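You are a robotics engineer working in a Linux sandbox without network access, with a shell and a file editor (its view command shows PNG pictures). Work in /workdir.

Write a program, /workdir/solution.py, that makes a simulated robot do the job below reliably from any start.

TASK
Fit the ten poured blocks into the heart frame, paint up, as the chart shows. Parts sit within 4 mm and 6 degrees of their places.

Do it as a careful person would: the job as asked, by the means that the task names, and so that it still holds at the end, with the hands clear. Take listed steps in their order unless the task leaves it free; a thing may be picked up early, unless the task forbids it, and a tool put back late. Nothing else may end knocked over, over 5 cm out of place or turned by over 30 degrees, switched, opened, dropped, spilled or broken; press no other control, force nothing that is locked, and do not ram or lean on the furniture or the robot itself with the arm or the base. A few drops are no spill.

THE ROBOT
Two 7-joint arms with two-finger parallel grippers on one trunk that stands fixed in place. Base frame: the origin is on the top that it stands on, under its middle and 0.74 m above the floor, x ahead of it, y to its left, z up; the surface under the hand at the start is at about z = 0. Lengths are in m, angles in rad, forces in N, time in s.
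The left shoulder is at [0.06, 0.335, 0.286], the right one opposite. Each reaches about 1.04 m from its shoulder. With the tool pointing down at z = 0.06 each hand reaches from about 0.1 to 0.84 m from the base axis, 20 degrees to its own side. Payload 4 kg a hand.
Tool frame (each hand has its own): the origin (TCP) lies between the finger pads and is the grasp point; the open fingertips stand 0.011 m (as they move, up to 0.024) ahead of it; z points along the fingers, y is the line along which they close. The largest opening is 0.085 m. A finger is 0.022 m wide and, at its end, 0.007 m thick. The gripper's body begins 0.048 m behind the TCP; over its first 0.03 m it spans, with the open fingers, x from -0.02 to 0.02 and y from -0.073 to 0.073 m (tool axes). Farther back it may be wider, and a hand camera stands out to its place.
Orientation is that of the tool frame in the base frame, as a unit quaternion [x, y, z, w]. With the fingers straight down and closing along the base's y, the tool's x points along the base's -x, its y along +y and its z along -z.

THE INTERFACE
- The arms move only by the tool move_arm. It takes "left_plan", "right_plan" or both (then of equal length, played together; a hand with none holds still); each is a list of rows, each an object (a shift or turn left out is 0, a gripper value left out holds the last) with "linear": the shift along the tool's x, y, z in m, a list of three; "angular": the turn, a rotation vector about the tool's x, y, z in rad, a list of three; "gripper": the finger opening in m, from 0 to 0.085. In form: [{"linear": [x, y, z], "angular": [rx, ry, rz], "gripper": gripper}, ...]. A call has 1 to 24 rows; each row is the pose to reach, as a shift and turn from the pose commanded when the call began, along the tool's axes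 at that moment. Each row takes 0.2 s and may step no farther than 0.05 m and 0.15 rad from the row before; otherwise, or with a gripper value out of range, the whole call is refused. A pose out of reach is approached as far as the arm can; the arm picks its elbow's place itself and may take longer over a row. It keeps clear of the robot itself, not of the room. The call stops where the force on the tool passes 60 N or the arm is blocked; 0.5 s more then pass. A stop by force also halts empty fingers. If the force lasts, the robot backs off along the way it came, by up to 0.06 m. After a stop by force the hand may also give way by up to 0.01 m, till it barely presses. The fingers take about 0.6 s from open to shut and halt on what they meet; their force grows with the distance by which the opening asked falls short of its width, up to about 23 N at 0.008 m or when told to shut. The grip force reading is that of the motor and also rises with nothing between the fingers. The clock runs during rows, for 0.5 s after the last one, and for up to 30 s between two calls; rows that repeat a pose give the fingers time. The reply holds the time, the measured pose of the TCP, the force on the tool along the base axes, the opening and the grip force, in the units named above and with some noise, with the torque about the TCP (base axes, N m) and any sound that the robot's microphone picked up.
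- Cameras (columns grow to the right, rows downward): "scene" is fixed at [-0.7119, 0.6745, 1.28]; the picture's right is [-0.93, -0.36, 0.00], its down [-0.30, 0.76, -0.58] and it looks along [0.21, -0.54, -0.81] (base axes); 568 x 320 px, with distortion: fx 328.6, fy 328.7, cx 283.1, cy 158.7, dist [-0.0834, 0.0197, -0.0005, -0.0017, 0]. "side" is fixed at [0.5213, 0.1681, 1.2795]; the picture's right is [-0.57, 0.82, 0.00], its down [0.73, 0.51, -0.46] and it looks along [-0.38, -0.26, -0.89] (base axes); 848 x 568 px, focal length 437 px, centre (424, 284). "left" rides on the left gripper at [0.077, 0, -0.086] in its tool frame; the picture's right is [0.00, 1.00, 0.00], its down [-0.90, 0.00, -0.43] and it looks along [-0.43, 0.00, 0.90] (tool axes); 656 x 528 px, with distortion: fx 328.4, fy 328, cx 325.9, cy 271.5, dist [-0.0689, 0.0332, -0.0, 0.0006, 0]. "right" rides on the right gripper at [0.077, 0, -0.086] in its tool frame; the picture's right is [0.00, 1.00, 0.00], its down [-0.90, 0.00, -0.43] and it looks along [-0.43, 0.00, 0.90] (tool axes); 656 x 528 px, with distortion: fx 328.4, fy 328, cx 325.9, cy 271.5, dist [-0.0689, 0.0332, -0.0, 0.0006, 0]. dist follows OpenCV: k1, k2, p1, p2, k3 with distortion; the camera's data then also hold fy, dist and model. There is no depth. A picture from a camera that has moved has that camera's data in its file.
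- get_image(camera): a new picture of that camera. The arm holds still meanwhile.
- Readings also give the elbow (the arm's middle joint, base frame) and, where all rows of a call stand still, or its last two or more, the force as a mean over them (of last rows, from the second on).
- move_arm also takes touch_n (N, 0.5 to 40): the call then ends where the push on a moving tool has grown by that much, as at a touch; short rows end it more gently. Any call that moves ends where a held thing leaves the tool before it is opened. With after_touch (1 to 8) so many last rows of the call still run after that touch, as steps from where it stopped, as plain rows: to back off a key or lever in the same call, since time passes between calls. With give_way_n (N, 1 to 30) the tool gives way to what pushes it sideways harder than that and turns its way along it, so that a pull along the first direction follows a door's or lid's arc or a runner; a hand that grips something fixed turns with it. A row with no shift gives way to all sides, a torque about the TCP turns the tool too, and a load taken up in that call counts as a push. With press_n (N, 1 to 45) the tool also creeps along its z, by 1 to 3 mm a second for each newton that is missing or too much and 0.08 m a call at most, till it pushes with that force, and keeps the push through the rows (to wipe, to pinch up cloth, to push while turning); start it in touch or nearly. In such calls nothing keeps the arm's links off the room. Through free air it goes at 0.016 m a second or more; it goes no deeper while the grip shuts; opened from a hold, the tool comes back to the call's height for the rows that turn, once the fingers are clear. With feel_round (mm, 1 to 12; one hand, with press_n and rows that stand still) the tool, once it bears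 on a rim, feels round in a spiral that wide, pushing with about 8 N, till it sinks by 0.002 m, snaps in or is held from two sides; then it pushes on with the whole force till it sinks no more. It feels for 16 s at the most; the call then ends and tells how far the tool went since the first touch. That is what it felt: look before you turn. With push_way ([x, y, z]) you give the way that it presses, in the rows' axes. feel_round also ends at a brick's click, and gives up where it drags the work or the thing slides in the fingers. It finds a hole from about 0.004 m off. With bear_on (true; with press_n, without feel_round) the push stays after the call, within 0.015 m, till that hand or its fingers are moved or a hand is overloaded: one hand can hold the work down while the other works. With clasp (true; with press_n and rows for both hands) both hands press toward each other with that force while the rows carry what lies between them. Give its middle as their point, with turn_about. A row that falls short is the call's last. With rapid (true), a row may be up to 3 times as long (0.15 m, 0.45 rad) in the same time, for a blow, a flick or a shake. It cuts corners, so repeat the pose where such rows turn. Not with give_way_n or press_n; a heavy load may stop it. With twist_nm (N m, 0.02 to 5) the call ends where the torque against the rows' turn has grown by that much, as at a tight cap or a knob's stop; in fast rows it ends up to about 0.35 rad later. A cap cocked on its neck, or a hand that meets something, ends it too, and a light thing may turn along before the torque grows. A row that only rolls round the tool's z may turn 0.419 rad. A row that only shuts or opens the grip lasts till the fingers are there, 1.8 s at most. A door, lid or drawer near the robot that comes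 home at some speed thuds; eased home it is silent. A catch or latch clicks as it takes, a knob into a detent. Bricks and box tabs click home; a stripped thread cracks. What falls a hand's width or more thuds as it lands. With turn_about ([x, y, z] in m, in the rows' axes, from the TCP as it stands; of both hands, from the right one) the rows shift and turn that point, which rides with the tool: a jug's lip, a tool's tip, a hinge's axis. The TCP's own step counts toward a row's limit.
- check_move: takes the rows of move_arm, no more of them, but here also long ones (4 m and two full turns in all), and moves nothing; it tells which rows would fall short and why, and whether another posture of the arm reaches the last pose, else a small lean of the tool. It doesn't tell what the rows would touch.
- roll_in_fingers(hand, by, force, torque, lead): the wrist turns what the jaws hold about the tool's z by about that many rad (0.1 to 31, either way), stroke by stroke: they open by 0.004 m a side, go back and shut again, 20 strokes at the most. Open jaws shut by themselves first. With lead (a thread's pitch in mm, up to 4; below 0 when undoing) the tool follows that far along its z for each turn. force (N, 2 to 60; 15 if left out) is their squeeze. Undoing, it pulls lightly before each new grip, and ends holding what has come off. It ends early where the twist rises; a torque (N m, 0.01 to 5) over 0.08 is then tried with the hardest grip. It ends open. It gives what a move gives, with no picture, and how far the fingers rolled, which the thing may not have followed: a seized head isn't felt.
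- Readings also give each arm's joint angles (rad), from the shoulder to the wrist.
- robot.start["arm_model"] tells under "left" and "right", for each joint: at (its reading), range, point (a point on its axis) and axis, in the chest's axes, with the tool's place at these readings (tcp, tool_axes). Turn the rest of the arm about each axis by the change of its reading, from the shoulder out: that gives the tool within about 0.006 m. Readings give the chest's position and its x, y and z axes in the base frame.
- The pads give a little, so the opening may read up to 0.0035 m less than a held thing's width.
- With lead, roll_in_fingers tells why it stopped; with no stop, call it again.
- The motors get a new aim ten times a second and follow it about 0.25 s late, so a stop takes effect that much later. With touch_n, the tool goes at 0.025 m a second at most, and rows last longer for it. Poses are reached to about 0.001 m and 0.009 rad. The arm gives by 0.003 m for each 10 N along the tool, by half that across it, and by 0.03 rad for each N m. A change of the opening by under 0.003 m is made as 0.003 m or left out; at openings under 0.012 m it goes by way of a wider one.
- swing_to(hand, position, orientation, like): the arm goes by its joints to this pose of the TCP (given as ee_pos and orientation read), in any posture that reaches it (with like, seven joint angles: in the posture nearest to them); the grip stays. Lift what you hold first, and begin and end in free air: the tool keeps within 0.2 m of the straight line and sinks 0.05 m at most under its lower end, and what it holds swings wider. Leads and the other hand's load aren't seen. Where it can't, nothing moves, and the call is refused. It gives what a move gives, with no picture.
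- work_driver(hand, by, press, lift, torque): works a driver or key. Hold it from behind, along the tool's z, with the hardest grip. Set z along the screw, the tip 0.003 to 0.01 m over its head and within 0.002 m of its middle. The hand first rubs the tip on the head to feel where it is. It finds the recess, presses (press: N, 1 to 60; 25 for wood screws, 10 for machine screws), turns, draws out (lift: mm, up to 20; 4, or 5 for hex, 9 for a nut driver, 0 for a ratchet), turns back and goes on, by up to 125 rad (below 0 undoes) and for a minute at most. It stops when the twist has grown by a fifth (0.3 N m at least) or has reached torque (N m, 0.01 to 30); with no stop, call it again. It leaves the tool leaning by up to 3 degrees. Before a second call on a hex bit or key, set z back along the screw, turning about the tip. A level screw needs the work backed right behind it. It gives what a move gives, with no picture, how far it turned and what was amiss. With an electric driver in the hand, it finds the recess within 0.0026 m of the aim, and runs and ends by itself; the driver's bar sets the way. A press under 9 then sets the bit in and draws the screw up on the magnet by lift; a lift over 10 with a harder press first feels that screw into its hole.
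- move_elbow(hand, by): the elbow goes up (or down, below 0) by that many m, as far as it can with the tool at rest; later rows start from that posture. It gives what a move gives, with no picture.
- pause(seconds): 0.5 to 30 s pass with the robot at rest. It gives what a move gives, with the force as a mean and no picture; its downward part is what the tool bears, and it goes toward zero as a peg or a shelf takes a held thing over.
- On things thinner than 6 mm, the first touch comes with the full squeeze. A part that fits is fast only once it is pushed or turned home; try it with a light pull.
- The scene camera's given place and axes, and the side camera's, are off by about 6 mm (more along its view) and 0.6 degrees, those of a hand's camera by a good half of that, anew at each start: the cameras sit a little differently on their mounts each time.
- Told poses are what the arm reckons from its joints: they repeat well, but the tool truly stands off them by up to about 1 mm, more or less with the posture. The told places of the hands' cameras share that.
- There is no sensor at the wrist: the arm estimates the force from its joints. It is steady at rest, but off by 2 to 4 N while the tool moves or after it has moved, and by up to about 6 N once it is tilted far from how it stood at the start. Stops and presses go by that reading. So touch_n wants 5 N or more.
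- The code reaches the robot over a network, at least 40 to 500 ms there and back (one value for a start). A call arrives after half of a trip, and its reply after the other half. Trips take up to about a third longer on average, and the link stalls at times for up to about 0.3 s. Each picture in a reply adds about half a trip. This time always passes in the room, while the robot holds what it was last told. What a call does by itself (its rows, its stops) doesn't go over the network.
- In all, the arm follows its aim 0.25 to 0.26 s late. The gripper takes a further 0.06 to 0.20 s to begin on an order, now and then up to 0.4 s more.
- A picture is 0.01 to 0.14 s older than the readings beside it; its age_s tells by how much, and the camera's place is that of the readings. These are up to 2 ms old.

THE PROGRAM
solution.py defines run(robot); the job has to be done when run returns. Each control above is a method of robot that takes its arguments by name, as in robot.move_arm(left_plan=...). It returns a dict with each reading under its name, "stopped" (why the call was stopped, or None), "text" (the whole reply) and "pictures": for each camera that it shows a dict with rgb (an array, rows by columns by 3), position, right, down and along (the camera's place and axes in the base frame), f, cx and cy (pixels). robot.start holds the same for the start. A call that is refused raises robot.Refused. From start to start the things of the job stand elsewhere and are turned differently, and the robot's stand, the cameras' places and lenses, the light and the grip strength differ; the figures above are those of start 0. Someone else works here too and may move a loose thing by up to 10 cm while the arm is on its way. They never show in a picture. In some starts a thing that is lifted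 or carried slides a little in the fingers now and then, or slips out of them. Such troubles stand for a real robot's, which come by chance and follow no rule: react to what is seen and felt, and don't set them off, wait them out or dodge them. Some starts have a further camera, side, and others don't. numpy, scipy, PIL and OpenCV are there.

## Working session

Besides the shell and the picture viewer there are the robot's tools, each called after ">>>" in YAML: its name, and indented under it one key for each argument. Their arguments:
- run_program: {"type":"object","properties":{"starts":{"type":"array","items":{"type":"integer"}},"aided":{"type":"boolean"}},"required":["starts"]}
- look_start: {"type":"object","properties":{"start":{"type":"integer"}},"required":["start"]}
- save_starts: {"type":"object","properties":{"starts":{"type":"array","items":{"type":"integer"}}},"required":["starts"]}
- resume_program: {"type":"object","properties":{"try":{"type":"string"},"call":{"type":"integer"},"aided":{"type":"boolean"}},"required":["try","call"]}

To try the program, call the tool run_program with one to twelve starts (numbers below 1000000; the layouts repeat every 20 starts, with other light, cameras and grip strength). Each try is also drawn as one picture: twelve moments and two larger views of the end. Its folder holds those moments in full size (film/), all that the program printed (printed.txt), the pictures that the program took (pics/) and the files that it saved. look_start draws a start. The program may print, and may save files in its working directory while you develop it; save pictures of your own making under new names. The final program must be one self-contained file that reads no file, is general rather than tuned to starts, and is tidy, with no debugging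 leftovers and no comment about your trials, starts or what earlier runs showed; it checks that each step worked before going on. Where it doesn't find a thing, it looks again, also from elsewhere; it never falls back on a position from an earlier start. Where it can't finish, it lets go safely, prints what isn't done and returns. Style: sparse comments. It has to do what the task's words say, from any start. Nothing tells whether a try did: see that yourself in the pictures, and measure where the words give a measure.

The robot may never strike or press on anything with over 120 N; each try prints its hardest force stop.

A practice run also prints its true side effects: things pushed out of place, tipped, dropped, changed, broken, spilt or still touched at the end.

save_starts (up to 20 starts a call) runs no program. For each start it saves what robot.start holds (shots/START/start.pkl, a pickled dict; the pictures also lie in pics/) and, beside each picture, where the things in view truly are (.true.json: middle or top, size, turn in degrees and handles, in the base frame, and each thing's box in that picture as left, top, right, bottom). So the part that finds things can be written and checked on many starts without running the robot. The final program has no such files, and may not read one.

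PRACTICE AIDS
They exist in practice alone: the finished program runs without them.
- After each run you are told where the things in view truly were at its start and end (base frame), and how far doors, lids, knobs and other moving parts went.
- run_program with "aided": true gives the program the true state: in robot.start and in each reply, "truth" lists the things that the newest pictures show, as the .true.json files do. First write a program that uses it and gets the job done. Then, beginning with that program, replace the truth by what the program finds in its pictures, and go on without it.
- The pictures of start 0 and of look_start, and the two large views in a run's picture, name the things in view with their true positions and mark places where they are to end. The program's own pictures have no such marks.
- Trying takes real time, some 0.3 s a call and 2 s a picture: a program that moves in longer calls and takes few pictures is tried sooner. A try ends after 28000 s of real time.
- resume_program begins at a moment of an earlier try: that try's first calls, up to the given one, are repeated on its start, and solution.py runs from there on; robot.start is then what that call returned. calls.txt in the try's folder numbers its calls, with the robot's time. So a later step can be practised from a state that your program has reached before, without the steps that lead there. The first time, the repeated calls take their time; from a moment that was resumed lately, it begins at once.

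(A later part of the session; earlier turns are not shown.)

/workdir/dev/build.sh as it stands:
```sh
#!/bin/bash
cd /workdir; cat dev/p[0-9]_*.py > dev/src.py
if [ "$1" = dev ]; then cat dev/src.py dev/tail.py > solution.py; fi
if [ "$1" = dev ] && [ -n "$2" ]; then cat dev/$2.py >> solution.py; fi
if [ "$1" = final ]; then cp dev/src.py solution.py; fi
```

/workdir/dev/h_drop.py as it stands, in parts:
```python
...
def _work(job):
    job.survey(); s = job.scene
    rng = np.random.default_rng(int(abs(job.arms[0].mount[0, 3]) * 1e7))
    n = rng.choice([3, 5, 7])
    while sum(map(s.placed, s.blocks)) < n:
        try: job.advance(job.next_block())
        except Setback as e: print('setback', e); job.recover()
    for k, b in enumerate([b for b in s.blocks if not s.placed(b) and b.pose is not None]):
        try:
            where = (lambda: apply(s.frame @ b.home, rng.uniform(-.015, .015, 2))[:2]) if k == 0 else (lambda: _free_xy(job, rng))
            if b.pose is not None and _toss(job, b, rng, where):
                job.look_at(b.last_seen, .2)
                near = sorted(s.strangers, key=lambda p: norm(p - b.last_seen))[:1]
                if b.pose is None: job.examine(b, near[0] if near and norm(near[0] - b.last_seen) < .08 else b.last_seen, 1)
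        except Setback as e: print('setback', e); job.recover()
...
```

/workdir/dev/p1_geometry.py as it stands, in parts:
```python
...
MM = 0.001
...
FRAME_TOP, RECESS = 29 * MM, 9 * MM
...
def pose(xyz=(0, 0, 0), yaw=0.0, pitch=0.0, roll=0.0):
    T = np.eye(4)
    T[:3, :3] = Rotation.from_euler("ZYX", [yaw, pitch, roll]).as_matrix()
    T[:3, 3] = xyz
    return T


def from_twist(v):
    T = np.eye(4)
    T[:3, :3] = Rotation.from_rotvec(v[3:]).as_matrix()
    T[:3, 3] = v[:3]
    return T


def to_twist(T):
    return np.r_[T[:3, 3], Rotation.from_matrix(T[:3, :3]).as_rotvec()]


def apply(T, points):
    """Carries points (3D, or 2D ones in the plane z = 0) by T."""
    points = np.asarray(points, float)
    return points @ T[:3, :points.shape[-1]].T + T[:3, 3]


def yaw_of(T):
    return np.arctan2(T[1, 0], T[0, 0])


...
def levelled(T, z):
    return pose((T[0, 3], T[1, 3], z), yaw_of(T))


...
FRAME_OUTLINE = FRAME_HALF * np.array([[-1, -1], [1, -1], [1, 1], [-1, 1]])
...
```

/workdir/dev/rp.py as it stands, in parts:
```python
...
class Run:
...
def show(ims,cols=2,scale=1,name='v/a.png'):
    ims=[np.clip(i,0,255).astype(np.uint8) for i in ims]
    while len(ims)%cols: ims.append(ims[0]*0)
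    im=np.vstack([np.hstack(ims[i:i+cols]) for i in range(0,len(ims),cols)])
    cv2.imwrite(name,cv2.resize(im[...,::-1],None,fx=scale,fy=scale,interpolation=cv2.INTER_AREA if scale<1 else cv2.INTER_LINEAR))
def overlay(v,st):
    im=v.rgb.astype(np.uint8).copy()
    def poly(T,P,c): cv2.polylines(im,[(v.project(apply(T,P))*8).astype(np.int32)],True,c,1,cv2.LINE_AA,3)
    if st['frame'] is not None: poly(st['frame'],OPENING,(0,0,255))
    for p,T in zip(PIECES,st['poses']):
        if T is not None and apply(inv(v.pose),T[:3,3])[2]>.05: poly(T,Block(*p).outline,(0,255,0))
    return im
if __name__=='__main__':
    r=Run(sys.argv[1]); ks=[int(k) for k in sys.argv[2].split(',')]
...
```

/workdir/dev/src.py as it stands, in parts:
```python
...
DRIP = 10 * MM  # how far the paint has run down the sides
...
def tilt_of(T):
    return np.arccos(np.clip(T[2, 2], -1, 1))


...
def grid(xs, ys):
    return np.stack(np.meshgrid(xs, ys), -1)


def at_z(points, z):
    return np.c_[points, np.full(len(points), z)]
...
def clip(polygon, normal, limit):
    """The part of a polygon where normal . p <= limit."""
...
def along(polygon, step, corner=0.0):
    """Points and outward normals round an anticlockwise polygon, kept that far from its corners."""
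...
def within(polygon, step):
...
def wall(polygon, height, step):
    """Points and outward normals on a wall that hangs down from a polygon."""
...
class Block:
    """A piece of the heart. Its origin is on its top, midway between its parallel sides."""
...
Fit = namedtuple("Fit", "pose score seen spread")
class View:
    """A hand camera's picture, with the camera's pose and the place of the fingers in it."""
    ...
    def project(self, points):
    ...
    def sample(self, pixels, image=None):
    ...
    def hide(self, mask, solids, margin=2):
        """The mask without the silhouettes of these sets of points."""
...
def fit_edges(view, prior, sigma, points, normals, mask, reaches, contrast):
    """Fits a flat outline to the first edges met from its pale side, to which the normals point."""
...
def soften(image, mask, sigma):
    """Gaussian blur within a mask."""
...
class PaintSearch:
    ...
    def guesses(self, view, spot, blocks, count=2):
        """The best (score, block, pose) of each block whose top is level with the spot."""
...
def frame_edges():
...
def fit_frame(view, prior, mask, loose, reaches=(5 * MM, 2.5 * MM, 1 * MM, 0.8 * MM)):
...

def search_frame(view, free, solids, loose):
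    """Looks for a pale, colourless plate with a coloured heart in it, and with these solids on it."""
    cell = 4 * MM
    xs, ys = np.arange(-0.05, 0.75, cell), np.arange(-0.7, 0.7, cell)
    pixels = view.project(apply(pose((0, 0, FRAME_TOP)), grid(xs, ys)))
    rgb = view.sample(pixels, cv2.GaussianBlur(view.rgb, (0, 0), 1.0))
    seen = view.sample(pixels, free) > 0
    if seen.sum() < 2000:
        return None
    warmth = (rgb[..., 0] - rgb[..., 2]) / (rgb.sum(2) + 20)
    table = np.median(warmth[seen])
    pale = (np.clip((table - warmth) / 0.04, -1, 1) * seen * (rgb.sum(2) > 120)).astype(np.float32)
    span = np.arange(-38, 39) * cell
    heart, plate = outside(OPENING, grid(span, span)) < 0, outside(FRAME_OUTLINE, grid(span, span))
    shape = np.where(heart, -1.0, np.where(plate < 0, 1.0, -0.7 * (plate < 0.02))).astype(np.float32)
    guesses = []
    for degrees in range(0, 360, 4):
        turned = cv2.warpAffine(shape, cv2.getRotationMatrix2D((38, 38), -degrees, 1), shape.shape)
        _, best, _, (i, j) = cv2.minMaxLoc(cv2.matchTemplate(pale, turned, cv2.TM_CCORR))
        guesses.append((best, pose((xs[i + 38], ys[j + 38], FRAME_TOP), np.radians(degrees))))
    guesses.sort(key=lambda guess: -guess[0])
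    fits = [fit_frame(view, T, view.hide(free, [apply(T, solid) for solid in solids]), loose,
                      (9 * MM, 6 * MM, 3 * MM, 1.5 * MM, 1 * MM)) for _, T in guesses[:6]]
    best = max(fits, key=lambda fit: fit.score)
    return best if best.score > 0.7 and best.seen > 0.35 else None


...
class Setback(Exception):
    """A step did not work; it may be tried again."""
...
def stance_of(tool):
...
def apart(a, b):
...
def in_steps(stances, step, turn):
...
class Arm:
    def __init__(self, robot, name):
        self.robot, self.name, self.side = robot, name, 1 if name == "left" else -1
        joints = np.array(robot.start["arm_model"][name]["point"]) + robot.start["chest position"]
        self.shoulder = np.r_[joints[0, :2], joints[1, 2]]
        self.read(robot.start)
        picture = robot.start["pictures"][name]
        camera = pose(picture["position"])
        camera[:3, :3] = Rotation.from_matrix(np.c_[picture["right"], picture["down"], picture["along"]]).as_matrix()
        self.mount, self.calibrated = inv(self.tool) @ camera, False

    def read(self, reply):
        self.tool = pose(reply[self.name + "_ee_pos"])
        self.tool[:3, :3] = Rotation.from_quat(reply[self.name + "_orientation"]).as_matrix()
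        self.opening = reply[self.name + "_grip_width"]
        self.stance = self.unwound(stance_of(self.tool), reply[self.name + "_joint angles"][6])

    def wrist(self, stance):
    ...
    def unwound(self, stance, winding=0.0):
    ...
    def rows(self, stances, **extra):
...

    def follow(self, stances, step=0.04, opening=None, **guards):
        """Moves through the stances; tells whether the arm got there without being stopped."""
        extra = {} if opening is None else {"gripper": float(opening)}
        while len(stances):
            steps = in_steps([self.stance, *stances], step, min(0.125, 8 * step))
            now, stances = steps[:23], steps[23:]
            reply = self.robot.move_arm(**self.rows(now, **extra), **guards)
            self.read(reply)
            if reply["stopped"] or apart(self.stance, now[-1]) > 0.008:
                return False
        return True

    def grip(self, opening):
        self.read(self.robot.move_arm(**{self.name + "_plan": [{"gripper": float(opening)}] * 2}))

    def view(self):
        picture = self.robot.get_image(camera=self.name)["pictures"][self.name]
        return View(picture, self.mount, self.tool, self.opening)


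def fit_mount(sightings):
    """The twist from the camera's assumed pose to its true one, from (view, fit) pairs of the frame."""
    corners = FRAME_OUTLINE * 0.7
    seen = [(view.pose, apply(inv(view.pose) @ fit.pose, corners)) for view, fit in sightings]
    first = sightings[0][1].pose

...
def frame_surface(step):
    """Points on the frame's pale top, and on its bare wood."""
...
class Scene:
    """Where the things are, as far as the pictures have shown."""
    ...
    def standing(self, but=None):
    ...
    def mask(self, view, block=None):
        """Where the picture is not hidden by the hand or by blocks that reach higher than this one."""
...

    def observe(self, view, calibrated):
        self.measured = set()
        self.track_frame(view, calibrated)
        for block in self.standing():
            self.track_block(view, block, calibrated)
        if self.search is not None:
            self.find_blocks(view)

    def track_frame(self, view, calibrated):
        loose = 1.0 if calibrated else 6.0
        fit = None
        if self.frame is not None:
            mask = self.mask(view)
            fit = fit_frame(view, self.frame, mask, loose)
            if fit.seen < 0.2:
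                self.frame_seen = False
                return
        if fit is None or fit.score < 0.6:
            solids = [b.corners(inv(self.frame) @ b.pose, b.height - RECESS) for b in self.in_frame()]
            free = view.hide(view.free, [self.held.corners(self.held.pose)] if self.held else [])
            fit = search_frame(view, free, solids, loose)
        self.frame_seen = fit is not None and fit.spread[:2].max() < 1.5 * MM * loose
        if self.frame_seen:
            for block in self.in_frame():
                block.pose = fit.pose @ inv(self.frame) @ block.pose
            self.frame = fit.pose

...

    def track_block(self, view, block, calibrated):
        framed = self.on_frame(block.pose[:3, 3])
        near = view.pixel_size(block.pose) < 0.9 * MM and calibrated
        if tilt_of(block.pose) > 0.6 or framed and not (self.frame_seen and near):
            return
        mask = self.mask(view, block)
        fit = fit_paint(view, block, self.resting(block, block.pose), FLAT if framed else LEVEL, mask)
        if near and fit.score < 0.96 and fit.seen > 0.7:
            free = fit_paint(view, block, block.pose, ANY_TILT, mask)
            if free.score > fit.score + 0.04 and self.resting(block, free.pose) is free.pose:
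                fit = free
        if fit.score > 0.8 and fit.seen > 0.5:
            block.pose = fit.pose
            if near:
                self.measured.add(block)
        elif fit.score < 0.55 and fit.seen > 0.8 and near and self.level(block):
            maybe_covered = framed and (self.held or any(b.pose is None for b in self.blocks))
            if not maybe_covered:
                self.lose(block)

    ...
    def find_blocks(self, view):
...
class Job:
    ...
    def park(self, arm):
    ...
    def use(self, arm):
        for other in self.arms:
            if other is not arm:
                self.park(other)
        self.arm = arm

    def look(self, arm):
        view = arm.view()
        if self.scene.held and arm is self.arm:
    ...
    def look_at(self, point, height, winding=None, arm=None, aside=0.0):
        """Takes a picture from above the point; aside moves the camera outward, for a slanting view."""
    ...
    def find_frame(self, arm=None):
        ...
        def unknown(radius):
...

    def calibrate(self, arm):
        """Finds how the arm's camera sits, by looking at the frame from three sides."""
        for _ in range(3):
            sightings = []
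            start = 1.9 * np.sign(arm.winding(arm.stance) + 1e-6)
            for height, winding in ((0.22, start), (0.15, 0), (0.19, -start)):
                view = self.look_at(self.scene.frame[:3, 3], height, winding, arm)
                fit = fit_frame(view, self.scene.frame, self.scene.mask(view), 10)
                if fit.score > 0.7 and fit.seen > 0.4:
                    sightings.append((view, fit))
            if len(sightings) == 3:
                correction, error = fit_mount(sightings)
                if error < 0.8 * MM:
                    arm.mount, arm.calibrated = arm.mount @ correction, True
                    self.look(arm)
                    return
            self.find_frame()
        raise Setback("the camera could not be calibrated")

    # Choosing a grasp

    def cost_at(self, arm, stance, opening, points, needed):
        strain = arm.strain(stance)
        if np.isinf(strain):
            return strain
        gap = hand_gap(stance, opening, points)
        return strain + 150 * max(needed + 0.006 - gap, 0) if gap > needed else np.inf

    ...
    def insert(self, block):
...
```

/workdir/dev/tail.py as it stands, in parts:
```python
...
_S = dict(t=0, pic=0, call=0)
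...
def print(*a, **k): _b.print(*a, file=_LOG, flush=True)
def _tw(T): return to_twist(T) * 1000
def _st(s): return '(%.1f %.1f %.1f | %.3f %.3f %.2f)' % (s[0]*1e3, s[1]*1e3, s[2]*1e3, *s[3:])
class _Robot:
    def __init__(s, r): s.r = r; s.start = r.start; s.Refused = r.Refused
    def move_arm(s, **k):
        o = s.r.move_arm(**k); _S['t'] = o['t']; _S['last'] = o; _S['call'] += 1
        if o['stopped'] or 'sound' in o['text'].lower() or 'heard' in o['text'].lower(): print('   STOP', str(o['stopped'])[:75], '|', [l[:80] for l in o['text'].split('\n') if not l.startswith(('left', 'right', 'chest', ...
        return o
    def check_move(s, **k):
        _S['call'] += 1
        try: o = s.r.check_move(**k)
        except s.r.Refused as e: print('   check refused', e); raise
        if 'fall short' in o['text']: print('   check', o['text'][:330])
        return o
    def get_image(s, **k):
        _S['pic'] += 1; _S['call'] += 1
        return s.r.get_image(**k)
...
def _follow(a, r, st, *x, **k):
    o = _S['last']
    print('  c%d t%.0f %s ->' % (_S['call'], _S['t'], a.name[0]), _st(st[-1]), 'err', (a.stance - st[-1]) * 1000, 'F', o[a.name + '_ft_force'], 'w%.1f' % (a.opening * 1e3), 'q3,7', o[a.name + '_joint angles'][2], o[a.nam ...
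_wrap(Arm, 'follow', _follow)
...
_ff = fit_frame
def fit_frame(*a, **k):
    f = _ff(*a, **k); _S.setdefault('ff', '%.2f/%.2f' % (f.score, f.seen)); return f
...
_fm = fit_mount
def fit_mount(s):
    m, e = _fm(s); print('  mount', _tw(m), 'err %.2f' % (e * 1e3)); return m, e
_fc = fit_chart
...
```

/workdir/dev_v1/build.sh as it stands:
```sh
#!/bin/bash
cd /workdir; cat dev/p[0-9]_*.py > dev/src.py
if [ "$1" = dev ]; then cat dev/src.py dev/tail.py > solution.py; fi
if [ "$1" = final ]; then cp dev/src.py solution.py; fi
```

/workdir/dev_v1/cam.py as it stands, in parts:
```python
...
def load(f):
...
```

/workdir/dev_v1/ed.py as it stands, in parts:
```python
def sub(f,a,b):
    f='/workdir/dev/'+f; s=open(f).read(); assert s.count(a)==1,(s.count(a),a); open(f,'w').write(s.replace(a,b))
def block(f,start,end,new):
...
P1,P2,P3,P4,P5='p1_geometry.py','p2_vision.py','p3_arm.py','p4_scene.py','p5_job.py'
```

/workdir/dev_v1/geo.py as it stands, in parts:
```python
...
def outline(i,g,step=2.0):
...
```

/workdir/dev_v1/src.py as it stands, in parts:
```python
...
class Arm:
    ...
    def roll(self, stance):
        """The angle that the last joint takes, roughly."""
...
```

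```bash
cd /workdir && cat > dev/t.py <<'E'
import sys; sys.path.insert(0,'dev')
from rp import *
fs=[f for f in sorted(glob.glob('runs/008_start15/pics/*.png')) if not os.path.basename(f).startswith('000')]
S=Scene([]); B=S.blocks
M=pose((0.077,0,-0.086)); M[:3,:3]=Rotation.from_matrix(np.c_[[0,1,0],[-.9,0,-.43],[-.43,0,.9]]).as_matrix()
def view(k):
    f=fs[k-1]; p=json.load(open(f[:-3]+'json')); p['rgb']=cv2.imread(f)[...,::-1]
    C=pose(p['position']); C[:3,:3]=Rotation.from_matrix(np.c_[p['right'],p['down'],p['along']]).as_matrix()
    return View(p,M,C@inv(M),.085)
F=pose((.3685,-.0999,.029),-1.574); ims=[]; sights=[]
B[1].pose=F@B[1].home; S.frame=F
for k in (15,16,17):
    v=view(k)
    for loose,reaches in ((6,(5,2.5,1,.8)),(10,(5,2.5,1,.8)),(10,(12,9,6,3,1.5,1,.8))):
        f=fit_frame(v,F,S.mask(v),loose,np.array(reaches)*MM); print(k,loose,len(reaches),'%.2f %.2f'%(f.score,f.seen),to_twist(inv(F)@f.pose)*1e3)
    sights.append((v,f)); ims.append(overlay(v,dict(frame=F,poses=[None]*10)))
m,e=fit_mount(sights); print(to_twist(m)*1e3,e*1e3)
show(ims,3,.8)
E
python3 dev/t.py; grep -h "mount" runs/00[78]*/log.txt runs/007*/printed.txt
```

```text
15 6 4 0.99 0.93 [-2.54 -4.05 10.06 -2.54  4.69  6.83]
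15 10 4 0.99 0.93 [-2.53 -4.05 10.08 -2.74  4.73  6.86]
15 10 7 0.99 0.93 [-2.53 -4.05 10.08 -2.75  4.75  6.86]
16 6 4 0.45 0.86 [  0.55  -0.97   3.51 -11.53  18.93  12.11]
16 10 4 0.44 0.87 [  0.97  -0.74   3.08 -15.07  27.99  14.96]
16 10 7 0.90 0.95 [ 4.24 -3.14 10.28 -3.41 -1.87  6.38]
17 6 4 0.92 0.95 [ 1.7   3.37 10.09  1.98 -0.67  6.21]
17 10 4 0.92 0.95 [ 1.71  3.36 10.11  2.1  -0.53  6.19]
17 10 7 0.92 0.95 [ 1.7   3.36 10.11  2.12 -0.54  6.21]
[-3.1  -3.06  9.79 -1.46 -3.62 -0.99] 0.09242496384333938
  mount [ 1.95 -2.91  2.76 -1.1   6.85  4.17] err 0.27
  mount [ 1.19 -0.28  3.52  2.86  2.3   0.89] err 0.13
  mount [-2.12 -1.93 -2.62  0.18  0.07  1.07] err 0.13
  mount [-0.42 -1.81  1.37  1.12  3.98  2.29] err 0.18
  mount [ 1.08  0.53 -0.32  4.28  5.49  1.9 ] err 0.13
  mount [ 0.88 -1.49  3.09  0.8  -2.61 -1.23] err 0.12
  mount [-0.77  1.61 -3.98  2.98  0.33  0.57] err 0.25
  mount [ 2.06 -0.42 -0.85 -2.15  1.3  -0.37] err 0.16
  mount [ 0.64 -0.15 -3.86 -2.04  2.31  0.86] err 0.11
  mount [ 0.06 -2.37 -0.04  2.25  5.1   2.53] err 0.19
  mount [ 1.77  1.51 -0.91  1.94 -2.09 -1.41] err 0.16
  mount [ 0.58 -3.5  -3.2  -2.73  5.39  2.5 ] err 0.15
  mount [-0.29 -0.17  3.29 10.99  6.59  3.6 ] err 0.35
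```

View /workdir/v/a.png

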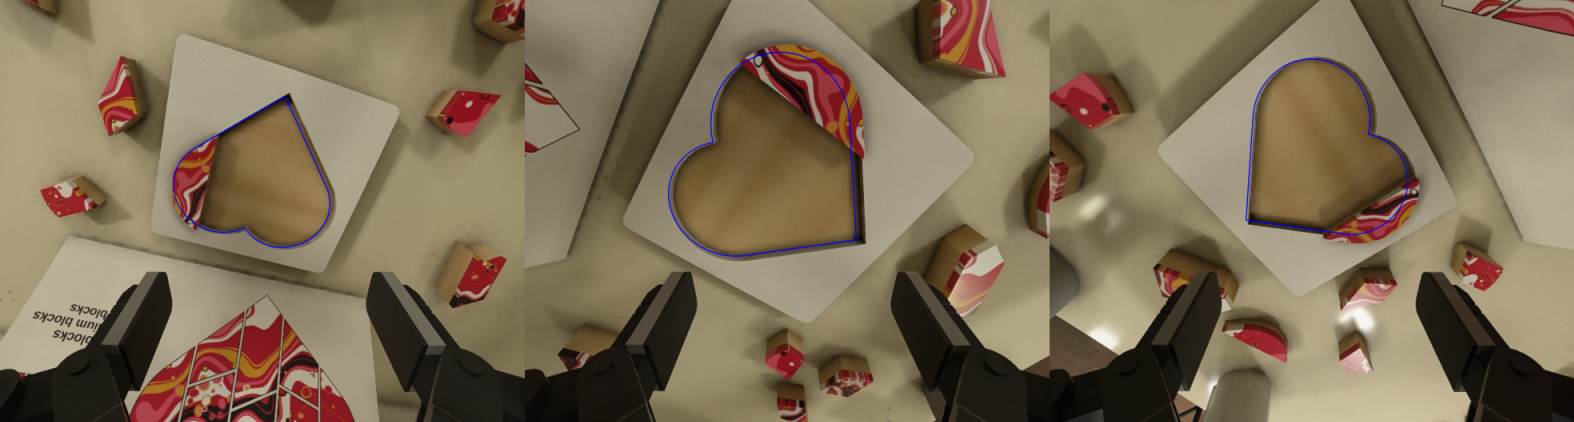

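```bash
cd /workdir && cat > dev/e4.py <<'E'
import sys; sys.path.insert(0,'/workdir/dev')
from ed import *
block(P2,'def fit_frame','def search_frame','''def fit_frame(view, prior, mask, loose, rough=False):
    """Fits the frame's top; loose scales the leeway in height and tilt, rough searches farther."""
    sigma = np.array([0.01, 0.01, 0.7 * MM * loose, 0.003 * loose, 0.003 * loose, 0.1])
    reaches = np.array([12, 9, 6, 3, 1.5, 1] if rough else [5, 2.5, 1, 0.8]) * MM
    return fit_edges(view, levelled(prior, FRAME_TOP), sigma, *frame_edges(), mask, reaches, 0.03)


''')
sub(P2,'''    fits = [fit_frame(view, T, view.hide(free, [apply(T, solid) for solid in solids]), loose,
                      (9 * MM, 6 * MM, 3 * MM, 1.5 * MM, 1 * MM)) for _, T in guesses[:6]]
''','''    fits = [fit_frame(view, T, view.hide(free, [apply(T, solid) for solid in solids]), loose, True)
            for _, T in guesses[:6]]
''')
sub(P3,'''        self.mount, self.calibrated = inv(self.tool) @ camera, False
''','''        self.mount = self.told_mount = inv(self.tool) @ camera
        self.calibrated = False
''')
sub(P3,'''        self.stance = self.unwound(stance_of(self.tool), reply[self.name + "_joint angles"][6])
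''','''        self.joints = reply[self.name + "_joint angles"]
        self.stance = self.unwound(stance_of(self.tool), self.joints[6])
''')
block(P3,'    def follow','    def grip','''    def follow(self, stances, step=0.04, opening=None, **guards):
        """Moves through the stances; tells whether the arm got there without being stopped."""
        extra = {} if opening is None else {"gripper": float(opening)}
        lags = 0
        while len(stances):
            steps = in_steps([self.stance, *stances], step, min(0.125, 8 * step))
            now, stances = steps[:23], steps[23:]
            reply = self.robot.move_arm(**self.rows(now, **extra), **guards)
            self.read(reply)
            if reply["stopped"]:
                return False
            if apart(self.stance, now[-1]) > 0.008:
                lags += 1
                reached = np.argmin([apart(self.stance, stance) for stance in now])
                if lags > 2 or apart(self.stance, now[reached]) > 0.02:
                    return False
                stances = now[reached:] + stances
        return True

    def raise_elbow(self):
        if abs(self.joints[2]) > 0.9:
            with suppress(self.robot.Refused):
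                self.read(self.robot.move_elbow(hand=self.name, by=0.3))

''')
block(P3,'def fit_mount',None,'''def fit_mount(told, sightings):
    """The camera's pose on the tool, from pairs of the tool's pose and the frame's pose in the camera."""
    corners = FRAME_OUTLINE * 0.7
    first = sightings[0][0] @ told @ sightings[0][1]

    def misfit(v):
        frame = apply(pose((v[6], v[7], FRAME_TOP), v[8]), corners)
        errors = [(apply(tool @ told @ from_twist(v[:6]) @ seen, corners) - frame) / [1, 1, 2] for tool, seen in sightings]
        return np.r_[np.ravel(errors), v[:3] * 0.15, v[3:6] * 0.08] / MM

    best = least_squares(misfit, np.r_[np.zeros(6), first[:2, 3], yaw_of(first)], x_scale=0.01)
    return told @ from_twist(best.x[:6]), np.sqrt((best.fun[:-6] ** 2).mean()) * MM
''')
block(P5,'    def calibrate','    # Choosing a grasp','''    def calibrate(self, arm):
        """Finds how the arm's camera sits, by looking at the frame from three sides."""
        scene = self.scene
        for attempt in range(3):
            sightings = []
            start = (1.9 - 0.4 * attempt) * np.sign(arm.winding(arm.stance) + 1e-6)
            for height, winding in ((0.22, start), (0.15, 0), (0.19, -start)):
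                view = self.look_at(scene.frame[:3, 3], height + 0.025 * attempt, winding, arm)
                fit = max((fit_frame(view, scene.frame, scene.mask(view), 10, rough) for rough in (False, True)),
                          key=lambda fit: fit.score)
                if fit.score > 0.7 - 0.05 * attempt and fit.seen > 0.4:
                    sightings.append((view.tool, inv(view.pose) @ fit.pose))
                    mount, error = fit_mount(arm.told_mount, sightings)
                    if error < 0.8 * MM:
                        arm.mount, arm.calibrated = mount, len(sightings) == 3
            if arm.calibrated:
                self.look(arm)
                return
            self.find_frame()
        raise Setback("the camera could not be calibrated")

''')
sub(P5,'''                self.park(other)
        self.arm = arm
''','''                self.park(other)
        self.arm = arm
        if not self.scene.held:
            arm.raise_elbow()
''')
block(P4,'    def observe','    def track_frame','''    def observe(self, view, calibrated):
        self.measured = set()
        self.track_frame(view, calibrated)
        known = self.standing()
        for block in known if calibrated else []:
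            self.track_block(view, block)
        known = self.standing()
        if self.search is not None:
            self.find_blocks(view)
        for block in self.standing() if calibrated else []:
            if block not in known:
                self.track_block(view, block)

''')
sub(P4,'''        known = self.standing()
        for block in known if calibrated else []:''','''        for block in self.standing() if calibrated else []:''')
sub(P4,'def track_block(self, view, block, calibrated):','def track_block(self, view, block):')
sub(P4,'< 0.9 * MM and calibrated','< 0.9 * MM')
sub(P4,'fit = fit_frame(view, self.frame, mask, loose)','fit = fit_frame(view, self.frame, mask, loose, not calibrated)')
T='tail.py'
sub(T,'''def fit_mount(s):
    m, e = _fm(s); print('  mount', _tw(m),''','''def fit_mount(told, s):
    m, e = _fm(told, s); print('  mount', len(s), _tw(inv(told) @ m),''')
sub(T,"'q3,7', o[a.name + '_joint angles'][2], o[a.name + '_joint angles'][6], '' if r else 'FAILED')","'q3567 %.1f %.1f %.1f %.1f' % (a.joints[2], *a.joints[4:]), 'e%.2f' % o[a.name + '_elbow'][2], '' if r else 'FAILED')")
sub(T,"    def check_move(s","""    def move_elbow(s, **k):
        o = s.r.move_elbow(**k); _S['call'] += 1
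        print('  elbow', k['hand'], 'dt%.1f' % (o['t'] - _S['t']), np.array(o[k['hand'] + '_joint angles']), o[k['hand'] + '_elbow'], o['stopped']); _S['t'] = o['t']
        return o
    def check_move(s""")
sub(T,"        o = s.r.move_arm(**k);","        _watch(); o = s.r.move_arm(**k);")
sub(T,"        _S['pic'] += 1;","        _watch(); _S['pic'] += 1;")
sub(T,"class _Robot:","""_T0 = _time.time()
def _watch():
    if _time.time() - _T0 > 1500 or _S['call'] > 800: raise RuntimeError('practice watchdog')
class _Robot:""")
sub(T,"if o['stopped'] or 'sound'","if o['stopped'] or 'short' in o['text'] or 'sound'")
E
python3 dev/e4.py; sed -i 's/while sum(map(s.placed, s.blocks)) < n:/for _ in range(20):\n        if sum(map(s.placed, s.blocks)) >= n: break/' dev/h_drop.py; dev/build.sh dev h_drop; grep -h FALLEN runs/008_start*/log.txt; cat > dev/t.py <<'E'
import sys; sys.path.insert(0,'dev')
from rp import *
ims=[]
for n in ('8/6','8/11'):
    r=Run(n)
    for k,rec in enumerate(r.rec,1):
        if 'fallen' in rec:
            m,spot=rec['fallen']
            for j in range(k-m+1,k+1):
                v=r.view(j); x,y=v.project(spot).astype(int); im=np.pad(v.rgb,((150,150),(150,150),(0,0)))[y+20:y+280,x+20:x+280]; ims.append(im)
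show(ims,8,.95)
E
python3 dev/t.py
```

```text
  FALLEN? pic64 4 [389.4  -79.56  31.  ]
  FALLEN? pic71 4 [212.36  76.05 101.48]
  FALLEN? pic37 4 [414.3  -90.92  90.79]
  FALLEN? pic44 4 [219.5   73.29  31.  ]
  FALLEN? pic52 4 [277.98  90.17  31.  ]
```

View /workdir/v/a.png

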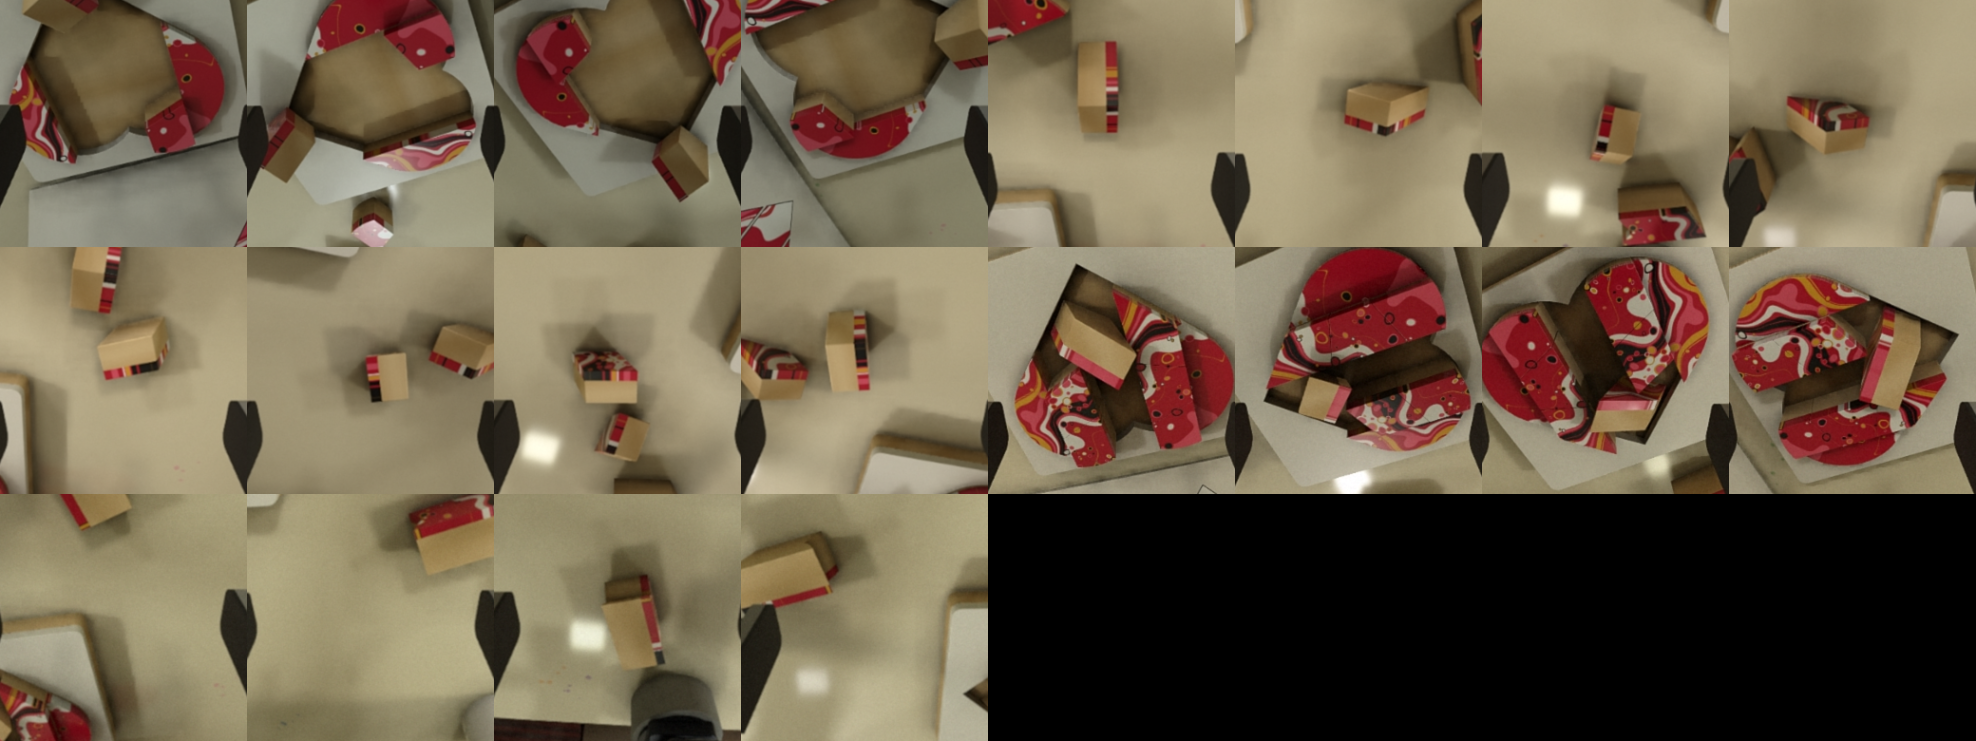

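```bash
cd /workdir && cat > dev/p2b_solid.py <<'E'


WOOD = 0.9
TONES = np.array([0, WOOD, 1.7, 2.5])


def tone(rgb, cast=0.0):
    """About 0 for grey things and the table, 1 for bare wood and 2.5 for red paint."""
    return np.log1p(np.maximum(warm_share(rgb) - cast, 0) / 0.04)


def warm_share(rgb):
    return (rgb[..., 0] - rgb[..., 1]) / (rgb.sum(-1) + 30)


def alike(a, b):
    return np.exp(-((a - b) / (0.45 + 0.15 * b)) ** 2)


def skin(block, step):
    """Points all over a block, with their normals and tones."""
    cap = within(block.outline, step)
    sides, outward = wall(block.outline, block.height, step)
    points = np.vstack([at_z(cap, 0), at_z(cap, -block.height), sides])
    normals = np.vstack([np.repeat([[0, 0, 1], [0, 0, -1]], len(cap), 0), outward])
    inner = (block.depths[0] > 1.2 * MM).astype(np.float32)
    paint = tone(soften(block.paint[0], inner, 1.0))
    i, j = np.round((points[:, :2] - 1.5 * MM * normals[:, :2] - block.grids[0][0, 0]) / Block.CELLS[0]).astype(int).T
    painted = paint[np.clip(j, 0, len(paint) - 1), np.clip(i, 0, paint.shape[1] - 1)]
    return points, normals, np.where(points[:, 2] > -DRIP, painted, WOOD)


def creases(block, step):
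    """Points on a block's edges, with the normals of the two faces that meet there and the edges' directions."""
    rim, outward = (at_z(part, 0) for part in along(block.outline, step))
    up = np.tile([0, 0, 1.0], (len(rim), 1))
    ahead = np.cross(up, outward)
    parts = [(rim, outward, up, ahead), (rim - up * DRIP, outward, outward, ahead), (rim - up * block.height, outward, -up, ahead)]
    ways = np.roll(block.outline, -1, 0) - block.outline
    normals = at_z(ways[:, ::-1] * [1, -1] / norm(ways, axis=1)[:, None], 0)
    sharp = (normals * np.roll(normals, 1, 0)).sum(1) < 0.95
    parts += [(at_z(block.outline[sharp], -z), normals[sharp], np.roll(normals, 1, 0)[sharp], up[:sharp.sum()])
              for z in np.arange(step / 2, block.height, step)]
    return [np.vstack(column) for column in zip(*parts)]


class SolidSearch:
    """Finds how a block lies, whichever way up, by its tones and edges in pictures from all round.

    Each picture is laid flat on one level plane, and compared with the known things drawn on it too.
    """
    CELL, SIZE, LEVEL, WAYS = 1 * MM, 300, 0.035, 6
    # Rounds of the search: how many poses are kept, the blur, the spacing of points, the number of tries.
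    ROUNDS = ((2400, 5, 7, 7), (800, 3.5, 5, 10), (250, 2.2, 4, 16), (60, 1.3, 3, 24), (12, 0.7, 2, 50))

    def __init__(self, views, spot, points, tones):
        self.spot, self.corner = spot, spot[:2] - self.SIZE * self.CELL / 2
        self.eyes = [view.pose[:3, 3] for view in views]
        self.ground = self.draw(np.r_[spot[:2], 1e3], points, tones)[0]
        cells = self.corner + grid(*[np.arange(self.SIZE) * self.CELL] * 2)
        self.heights, self.gains, self.news = [], [], []
        for view, eye in zip(views, self.eyes):
            pixels = view.project(apply(pose((0, 0, self.LEVEL)), cells))
            rgb = view.sample(pixels, cv2.GaussianBlur(view.rgb, (0, 0), 0.7))
            free = view.sample(pixels, view.free) > 0
            seen = tone(rgb, np.percentile(warm_share(view.rgb)[view.free > 0], 35))
            height, known = self.draw(eye, points, tones)
            explained = np.max([alike(seen, np.roll(known, shift, (0, 1))) for shift in np.ndindex(1, 1)], 0)
            dy, dx = np.gradient(np.log(rgb + 25), axis=(0, 1))
            angles = (np.arange(self.WAYS) + 0.5) * np.pi / self.WAYS
            edges = [np.tanh(norm(dy * np.cos(a) - dx * np.sin(a), axis=2) / 0.12) for a in angles]
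            edges = [e - cv2.GaussianBlur(e, (0, 0), 4) for e in edges]
            self.gains.append(np.float32([alike(seen, t) - explained for t in TONES] + edges) * free)
            self.heights.append(np.where(free, height, 1).ravel())
            self.news.append(np.float32((1 - explained) * (seen > 0.4) * free))

    def index(self, eye, points):
        xy = eye[:2] + (points[..., :2] - eye[:2]) * ((eye[2] - self.LEVEL) / np.maximum(eye[2] - points[..., 2:], 0.01))
        cell = np.clip(((xy - self.corner) / self.CELL + 0.5).astype(np.int32), 0, self.SIZE - 1)
        return cell[..., 1] * self.SIZE + cell[..., 0]

    def draw(self, eye, points, tones):
        """The height and the tone of the known things, as seen from the eye."""
        order = np.argsort(points[:, 2])
        image = np.zeros((self.SIZE ** 2, 2), np.float32)
        image[self.index(eye, points[order])] = np.c_[points[:, 2], tones][order]
        return image.T.reshape(2, self.SIZE, self.SIZE)

    def starts(self, rng, count):
        """Places at which all the pictures show something unknown."""
        places = np.vstack([at_z(self.spot[:2] + grid(*[np.arange(-0.1, 0.101, 0.005)] * 2).reshape(-1, 2), z)
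                            for z in np.arange(0.01, 0.09, 0.006)])
        news = [np.where(height[cells] < 1, cv2.GaussianBlur(new, (0, 0), 6).ravel()[cells], 0.2) + 0.02
                for eye, new, height in zip(self.eyes, self.news, self.heights) for cells in [self.index(eye, places)]]
        odds = np.exp(5 * np.log(news).mean(0)) * (places[:, 2] > self.ground.ravel()[self.index(np.r_[self.spot[:2], 1e3], places)])
        return rng.choice(places, count, p=odds / odds.sum()) + rng.normal(0, 0.005, (count, 3))

    def merits(self, model, gains, turns, places):
        """For each pose: the area whose tones it explains, the length of edge that it meets, and its sunken area."""
        (points, normals, tones), (rims, lefts, rights, ways), step = model
        R = np.float32(turns.as_matrix().transpose(0, 2, 1))
        at, rim_at, ways = points @ R + np.float32(places[:, None]), rims @ R + np.float32(places[:, None]), ways @ R
        kinds = np.abs(tones[:, None] - TONES).argmin(1) * self.SIZE ** 2
        area = length = 0
        for eye, gain, height in zip(self.eyes, gains, self.heights):
            toward = np.einsum("nij,nj->ni", R, eye - places) / (eye[2] - places[:, 2:])
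            cells = self.index(np.float32(eye), at)
            weight = np.maximum(toward @ normals.T, 0) * (at[..., 2] > height[cells] - 3 * MM)
            area += (weight * gain[kinds + cells]).sum(1)
            cells = self.index(np.float32(eye), rim_at)
            flat = ways[..., :2] + ways[..., 2:] * ((places[:, :2] - eye[:2]) / (eye[2] - places[:, 2:]))[:, None]
            way = (np.arctan2(flat[..., 1], flat[..., 0]) * self.WAYS / np.pi + self.WAYS).astype(int) % self.WAYS
            weight = (np.maximum(toward @ lefts.T, toward @ rights.T) > 0.08) * (rim_at[..., 2] > height[cells] - 3 * MM)
            length += (weight * np.hypot(flat[..., 0], flat[..., 1]) * gain[(len(TONES) + way) * self.SIZE ** 2 + cells]).sum(1)
        ground = cv2.erode(self.ground, np.ones((4, 4))).ravel()[self.index(np.r_[self.spot[:2], 1e3], at)]
        sunk = np.clip((ground - at[..., 2]) / (4 * MM) - 0.25, 0, 1).sum(1)
        return np.array([area * step ** 2 / len(self.eyes), length * step / len(self.eyes), sunk * step ** 2])

    def fit(self, block):
        rng = np.random.default_rng(0)
        count = self.ROUNDS[0][0]
        turns, places, score = Rotation.from_quat(rng.normal(size=(count, 4))), self.starts(rng, count), np.zeros(count)
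        for count, blur, step, tries in self.ROUNDS:
            kept = np.argsort(-score)[:count]
            turns, places = turns[kept], places[kept]
            surface, edges = ([np.float32(part) for part in f(block, step * MM)] for f in (skin, creases))
            surface[0] -= block.centre
            edges[0] -= block.centre
            gains = [np.ravel([cv2.GaussianBlur(layer, (0, 0), blur) for layer in gain]) for gain in self.gains]
            weights = np.array([1, EDGE_W * blur ** EDGE_P, -0.7])
            score = weights @ self.merits((surface, edges, step), gains, turns, places)
            for _ in range(tries):
                size = blur * rng.uniform(0.2, 1.3, (count, 1))
                new_turns = Rotation.from_rotvec(rng.normal(0, 0.05, (count, 3)) * size) * turns
                new_places = places + rng.normal(0, MM, (count, 3)) * size
                new = weights @ self.merits((surface, edges, step), gains, new_turns, new_places)
                better = new > score
                turns = Rotation.from_quat(np.where(better[:, None], new_turns.as_quat(), turns.as_quat()))
                places, score = np.where(better[:, None], new_places, places), np.maximum(new, score)
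        best = score.argmax()
        T = from_twist(np.r_[places[best], turns[best].as_rotvec()]) @ pose(-block.centre)
        self.debug = self.merits((surface, edges, step), gains, turns, places).T[best], np.sort(score)[::-1]
        return Fit(T, score[best], 0, 0)
EDGE_W, EDGE_P = 8, 0.5
E
mv dev/p2b_solid.py dev/p2_x_solid.py
cat > dev/ts.py <<'E'
import sys; sys.path.insert(0,'dev')
from rp import *
import src
def cases(runs):
    for n in runs:
        r=Run(n)
        if n=='7/1': yield n,r,[47,48,49,50],np.array([.39,.09,.031])
        for k,rec in enumerate(r.rec,1):
            if 'fallen' in rec: yield n,r,list(range(k-rec['fallen'][0]+1,k+1)),rec['fallen'][1]
def known(S,spot):
    top,wood=frame_surface(.7*MM)
    P=[apply(S.frame,top),apply(S.frame,wood)]; t=[np.zeros(len(top)),np.full(len(wood),WOOD)]
    for b in S.standing():
        if norm((b.pose[:3,3]-spot)[:2])<.25: p,_,c=skin(b,.7*MM); P.append(apply(b.pose,p)); t.append(c)
    return np.vstack(P),np.concatenate(t)
def draw(v,b,T,half=90):
    im=cv2.resize(v.rgb,None,fx=2,fy=2).astype(np.uint8); p,l,r_,w=creases(b,1.5*MM); e=apply(inv(T),v.pose[:3,3])
    vis=np.maximum(((e-p)*l).sum(1),((e-p)*r_).sum(1))>0
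    for x,y in v.project(apply(T,p[vis]))*2+.5: cv2.circle(im,(int(round(x)),int(round(y))),1,(0,255,0),-1)
    x,y=(v.project(apply(T,b.centre))*2).astype(int); h=half*2-50; im=np.pad(im,((400,400),(400,400),(0,0)))
    return im[y+400-h:y+400+h,x+400-h:x+400+h]
if __name__=='__main__':
    ims=[]
    for n,r,ks,spot in cases(sys.argv[1].split(',')):
        S=r.scene(ks[-1]); views=[r.view(k) for k in ks]; t=time.time()
        ss=SolidSearch(views,spot,*known(S,spot)); t1=time.time()-t; fits=[]
        for b in S.blocks:
            if b.pose is None:
                t=time.time(); f=ss.fit(b); fits.append((f.score,b,f.pose)); print(n,ks[-1],S.blocks.index(b),'%.0f'%f.score,ss.debug[0].round(0),ss.debug[1][:8].round(0),apply(f.pose,b.centre)*1e3,'tilt %.0f'%np.degrees(tilt_of(f.pose)),'low %.1f'%(b.corners(f.pose)[:,2].min()*1e3),'%.1f+%.1fs'%(t1,time.time()-t))
        _,b,T=max(fits,key=lambda f:f[0]); ims+=[draw(v,b,T) for v in views]
    show(ims,8,.92)
E
dev/build.sh; python3 dev/ts.py 7/1,8/6,8/11
```

```text
7/1 50 3 1032 [393.  95.   0.] [1032. 1030.  914.  873.  823.  768.  763.  758.] [385.36 104.44  37.8 ] tilt 89 low 20.0 0.8+3.4s
8/6 37 3 2061 [1330.  109.    0.] [2061. 2055. 2044. 2042. 2034. 2033. 2017. 2003.] [ 327.35 -105.59   49.91] tilt 91 low 28.4 0.7+3.2s
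8/6 44 3 1820 [1517.   45.    0.] [1820. 1808. 1807. 1801. 1791. 1753. 1751. 1749.] [200.35  63.54  17.69] tilt 95 low 0.0 0.6+3.6s
8/6 44 4 2723 [2078.   96.    0.] [2723. 2717. 2715. 2712. 2706. 2701. 2684. 2678.] [197.8   64.95  15.91] tilt 90 low -0.0 0.6+4.0s
8/6 52 3 1697 [1450.   37.    5.] [1697. 1695. 1694. 1686. 1673. 1671. 1665. 1661.] [202.15  63.34  16.47] tilt 96 low -1.7 0.7+3.5s
8/6 52 4 2521 [1921.   90.    0.] [2521. 2476. 2475. 2458. 2452. 2401. 2378. 2291.] [197.49  64.63  15.97] tilt 90 low 0.0 0.7+3.7s
8/6 52 6 1913 [1603.   48.   19.] [1913. 1907. 1900. 1892. 1885. 1871. 1869. 1864.] [197.66  64.02  19.2 ] tilt 96 low -3.4 0.7+3.6s
8/11 64 7 1027 [473.  83.   0.] [1027.  994.  993.  810.  797.  687.  685.  644.] [355.38 -87.11  38.56] tilt 92 low 19.7 0.9+3.8s
8/11 71 7 2416 [2195.   33.    0.] [2416. 2407. 2403. 2402. 2382. 2363. 2350. 2333.] [145.8   58.31  22.8 ] tilt 111 low -0.5 0.7+3.6s
8/11 71 8 4349 [3584.  116.   11.] [4349. 4343. 4326. 4285. 4269. 4269. 4263. 4196.] [137.26  57.24  18.15] tilt 92 low -1.6 0.7+6.0s
```

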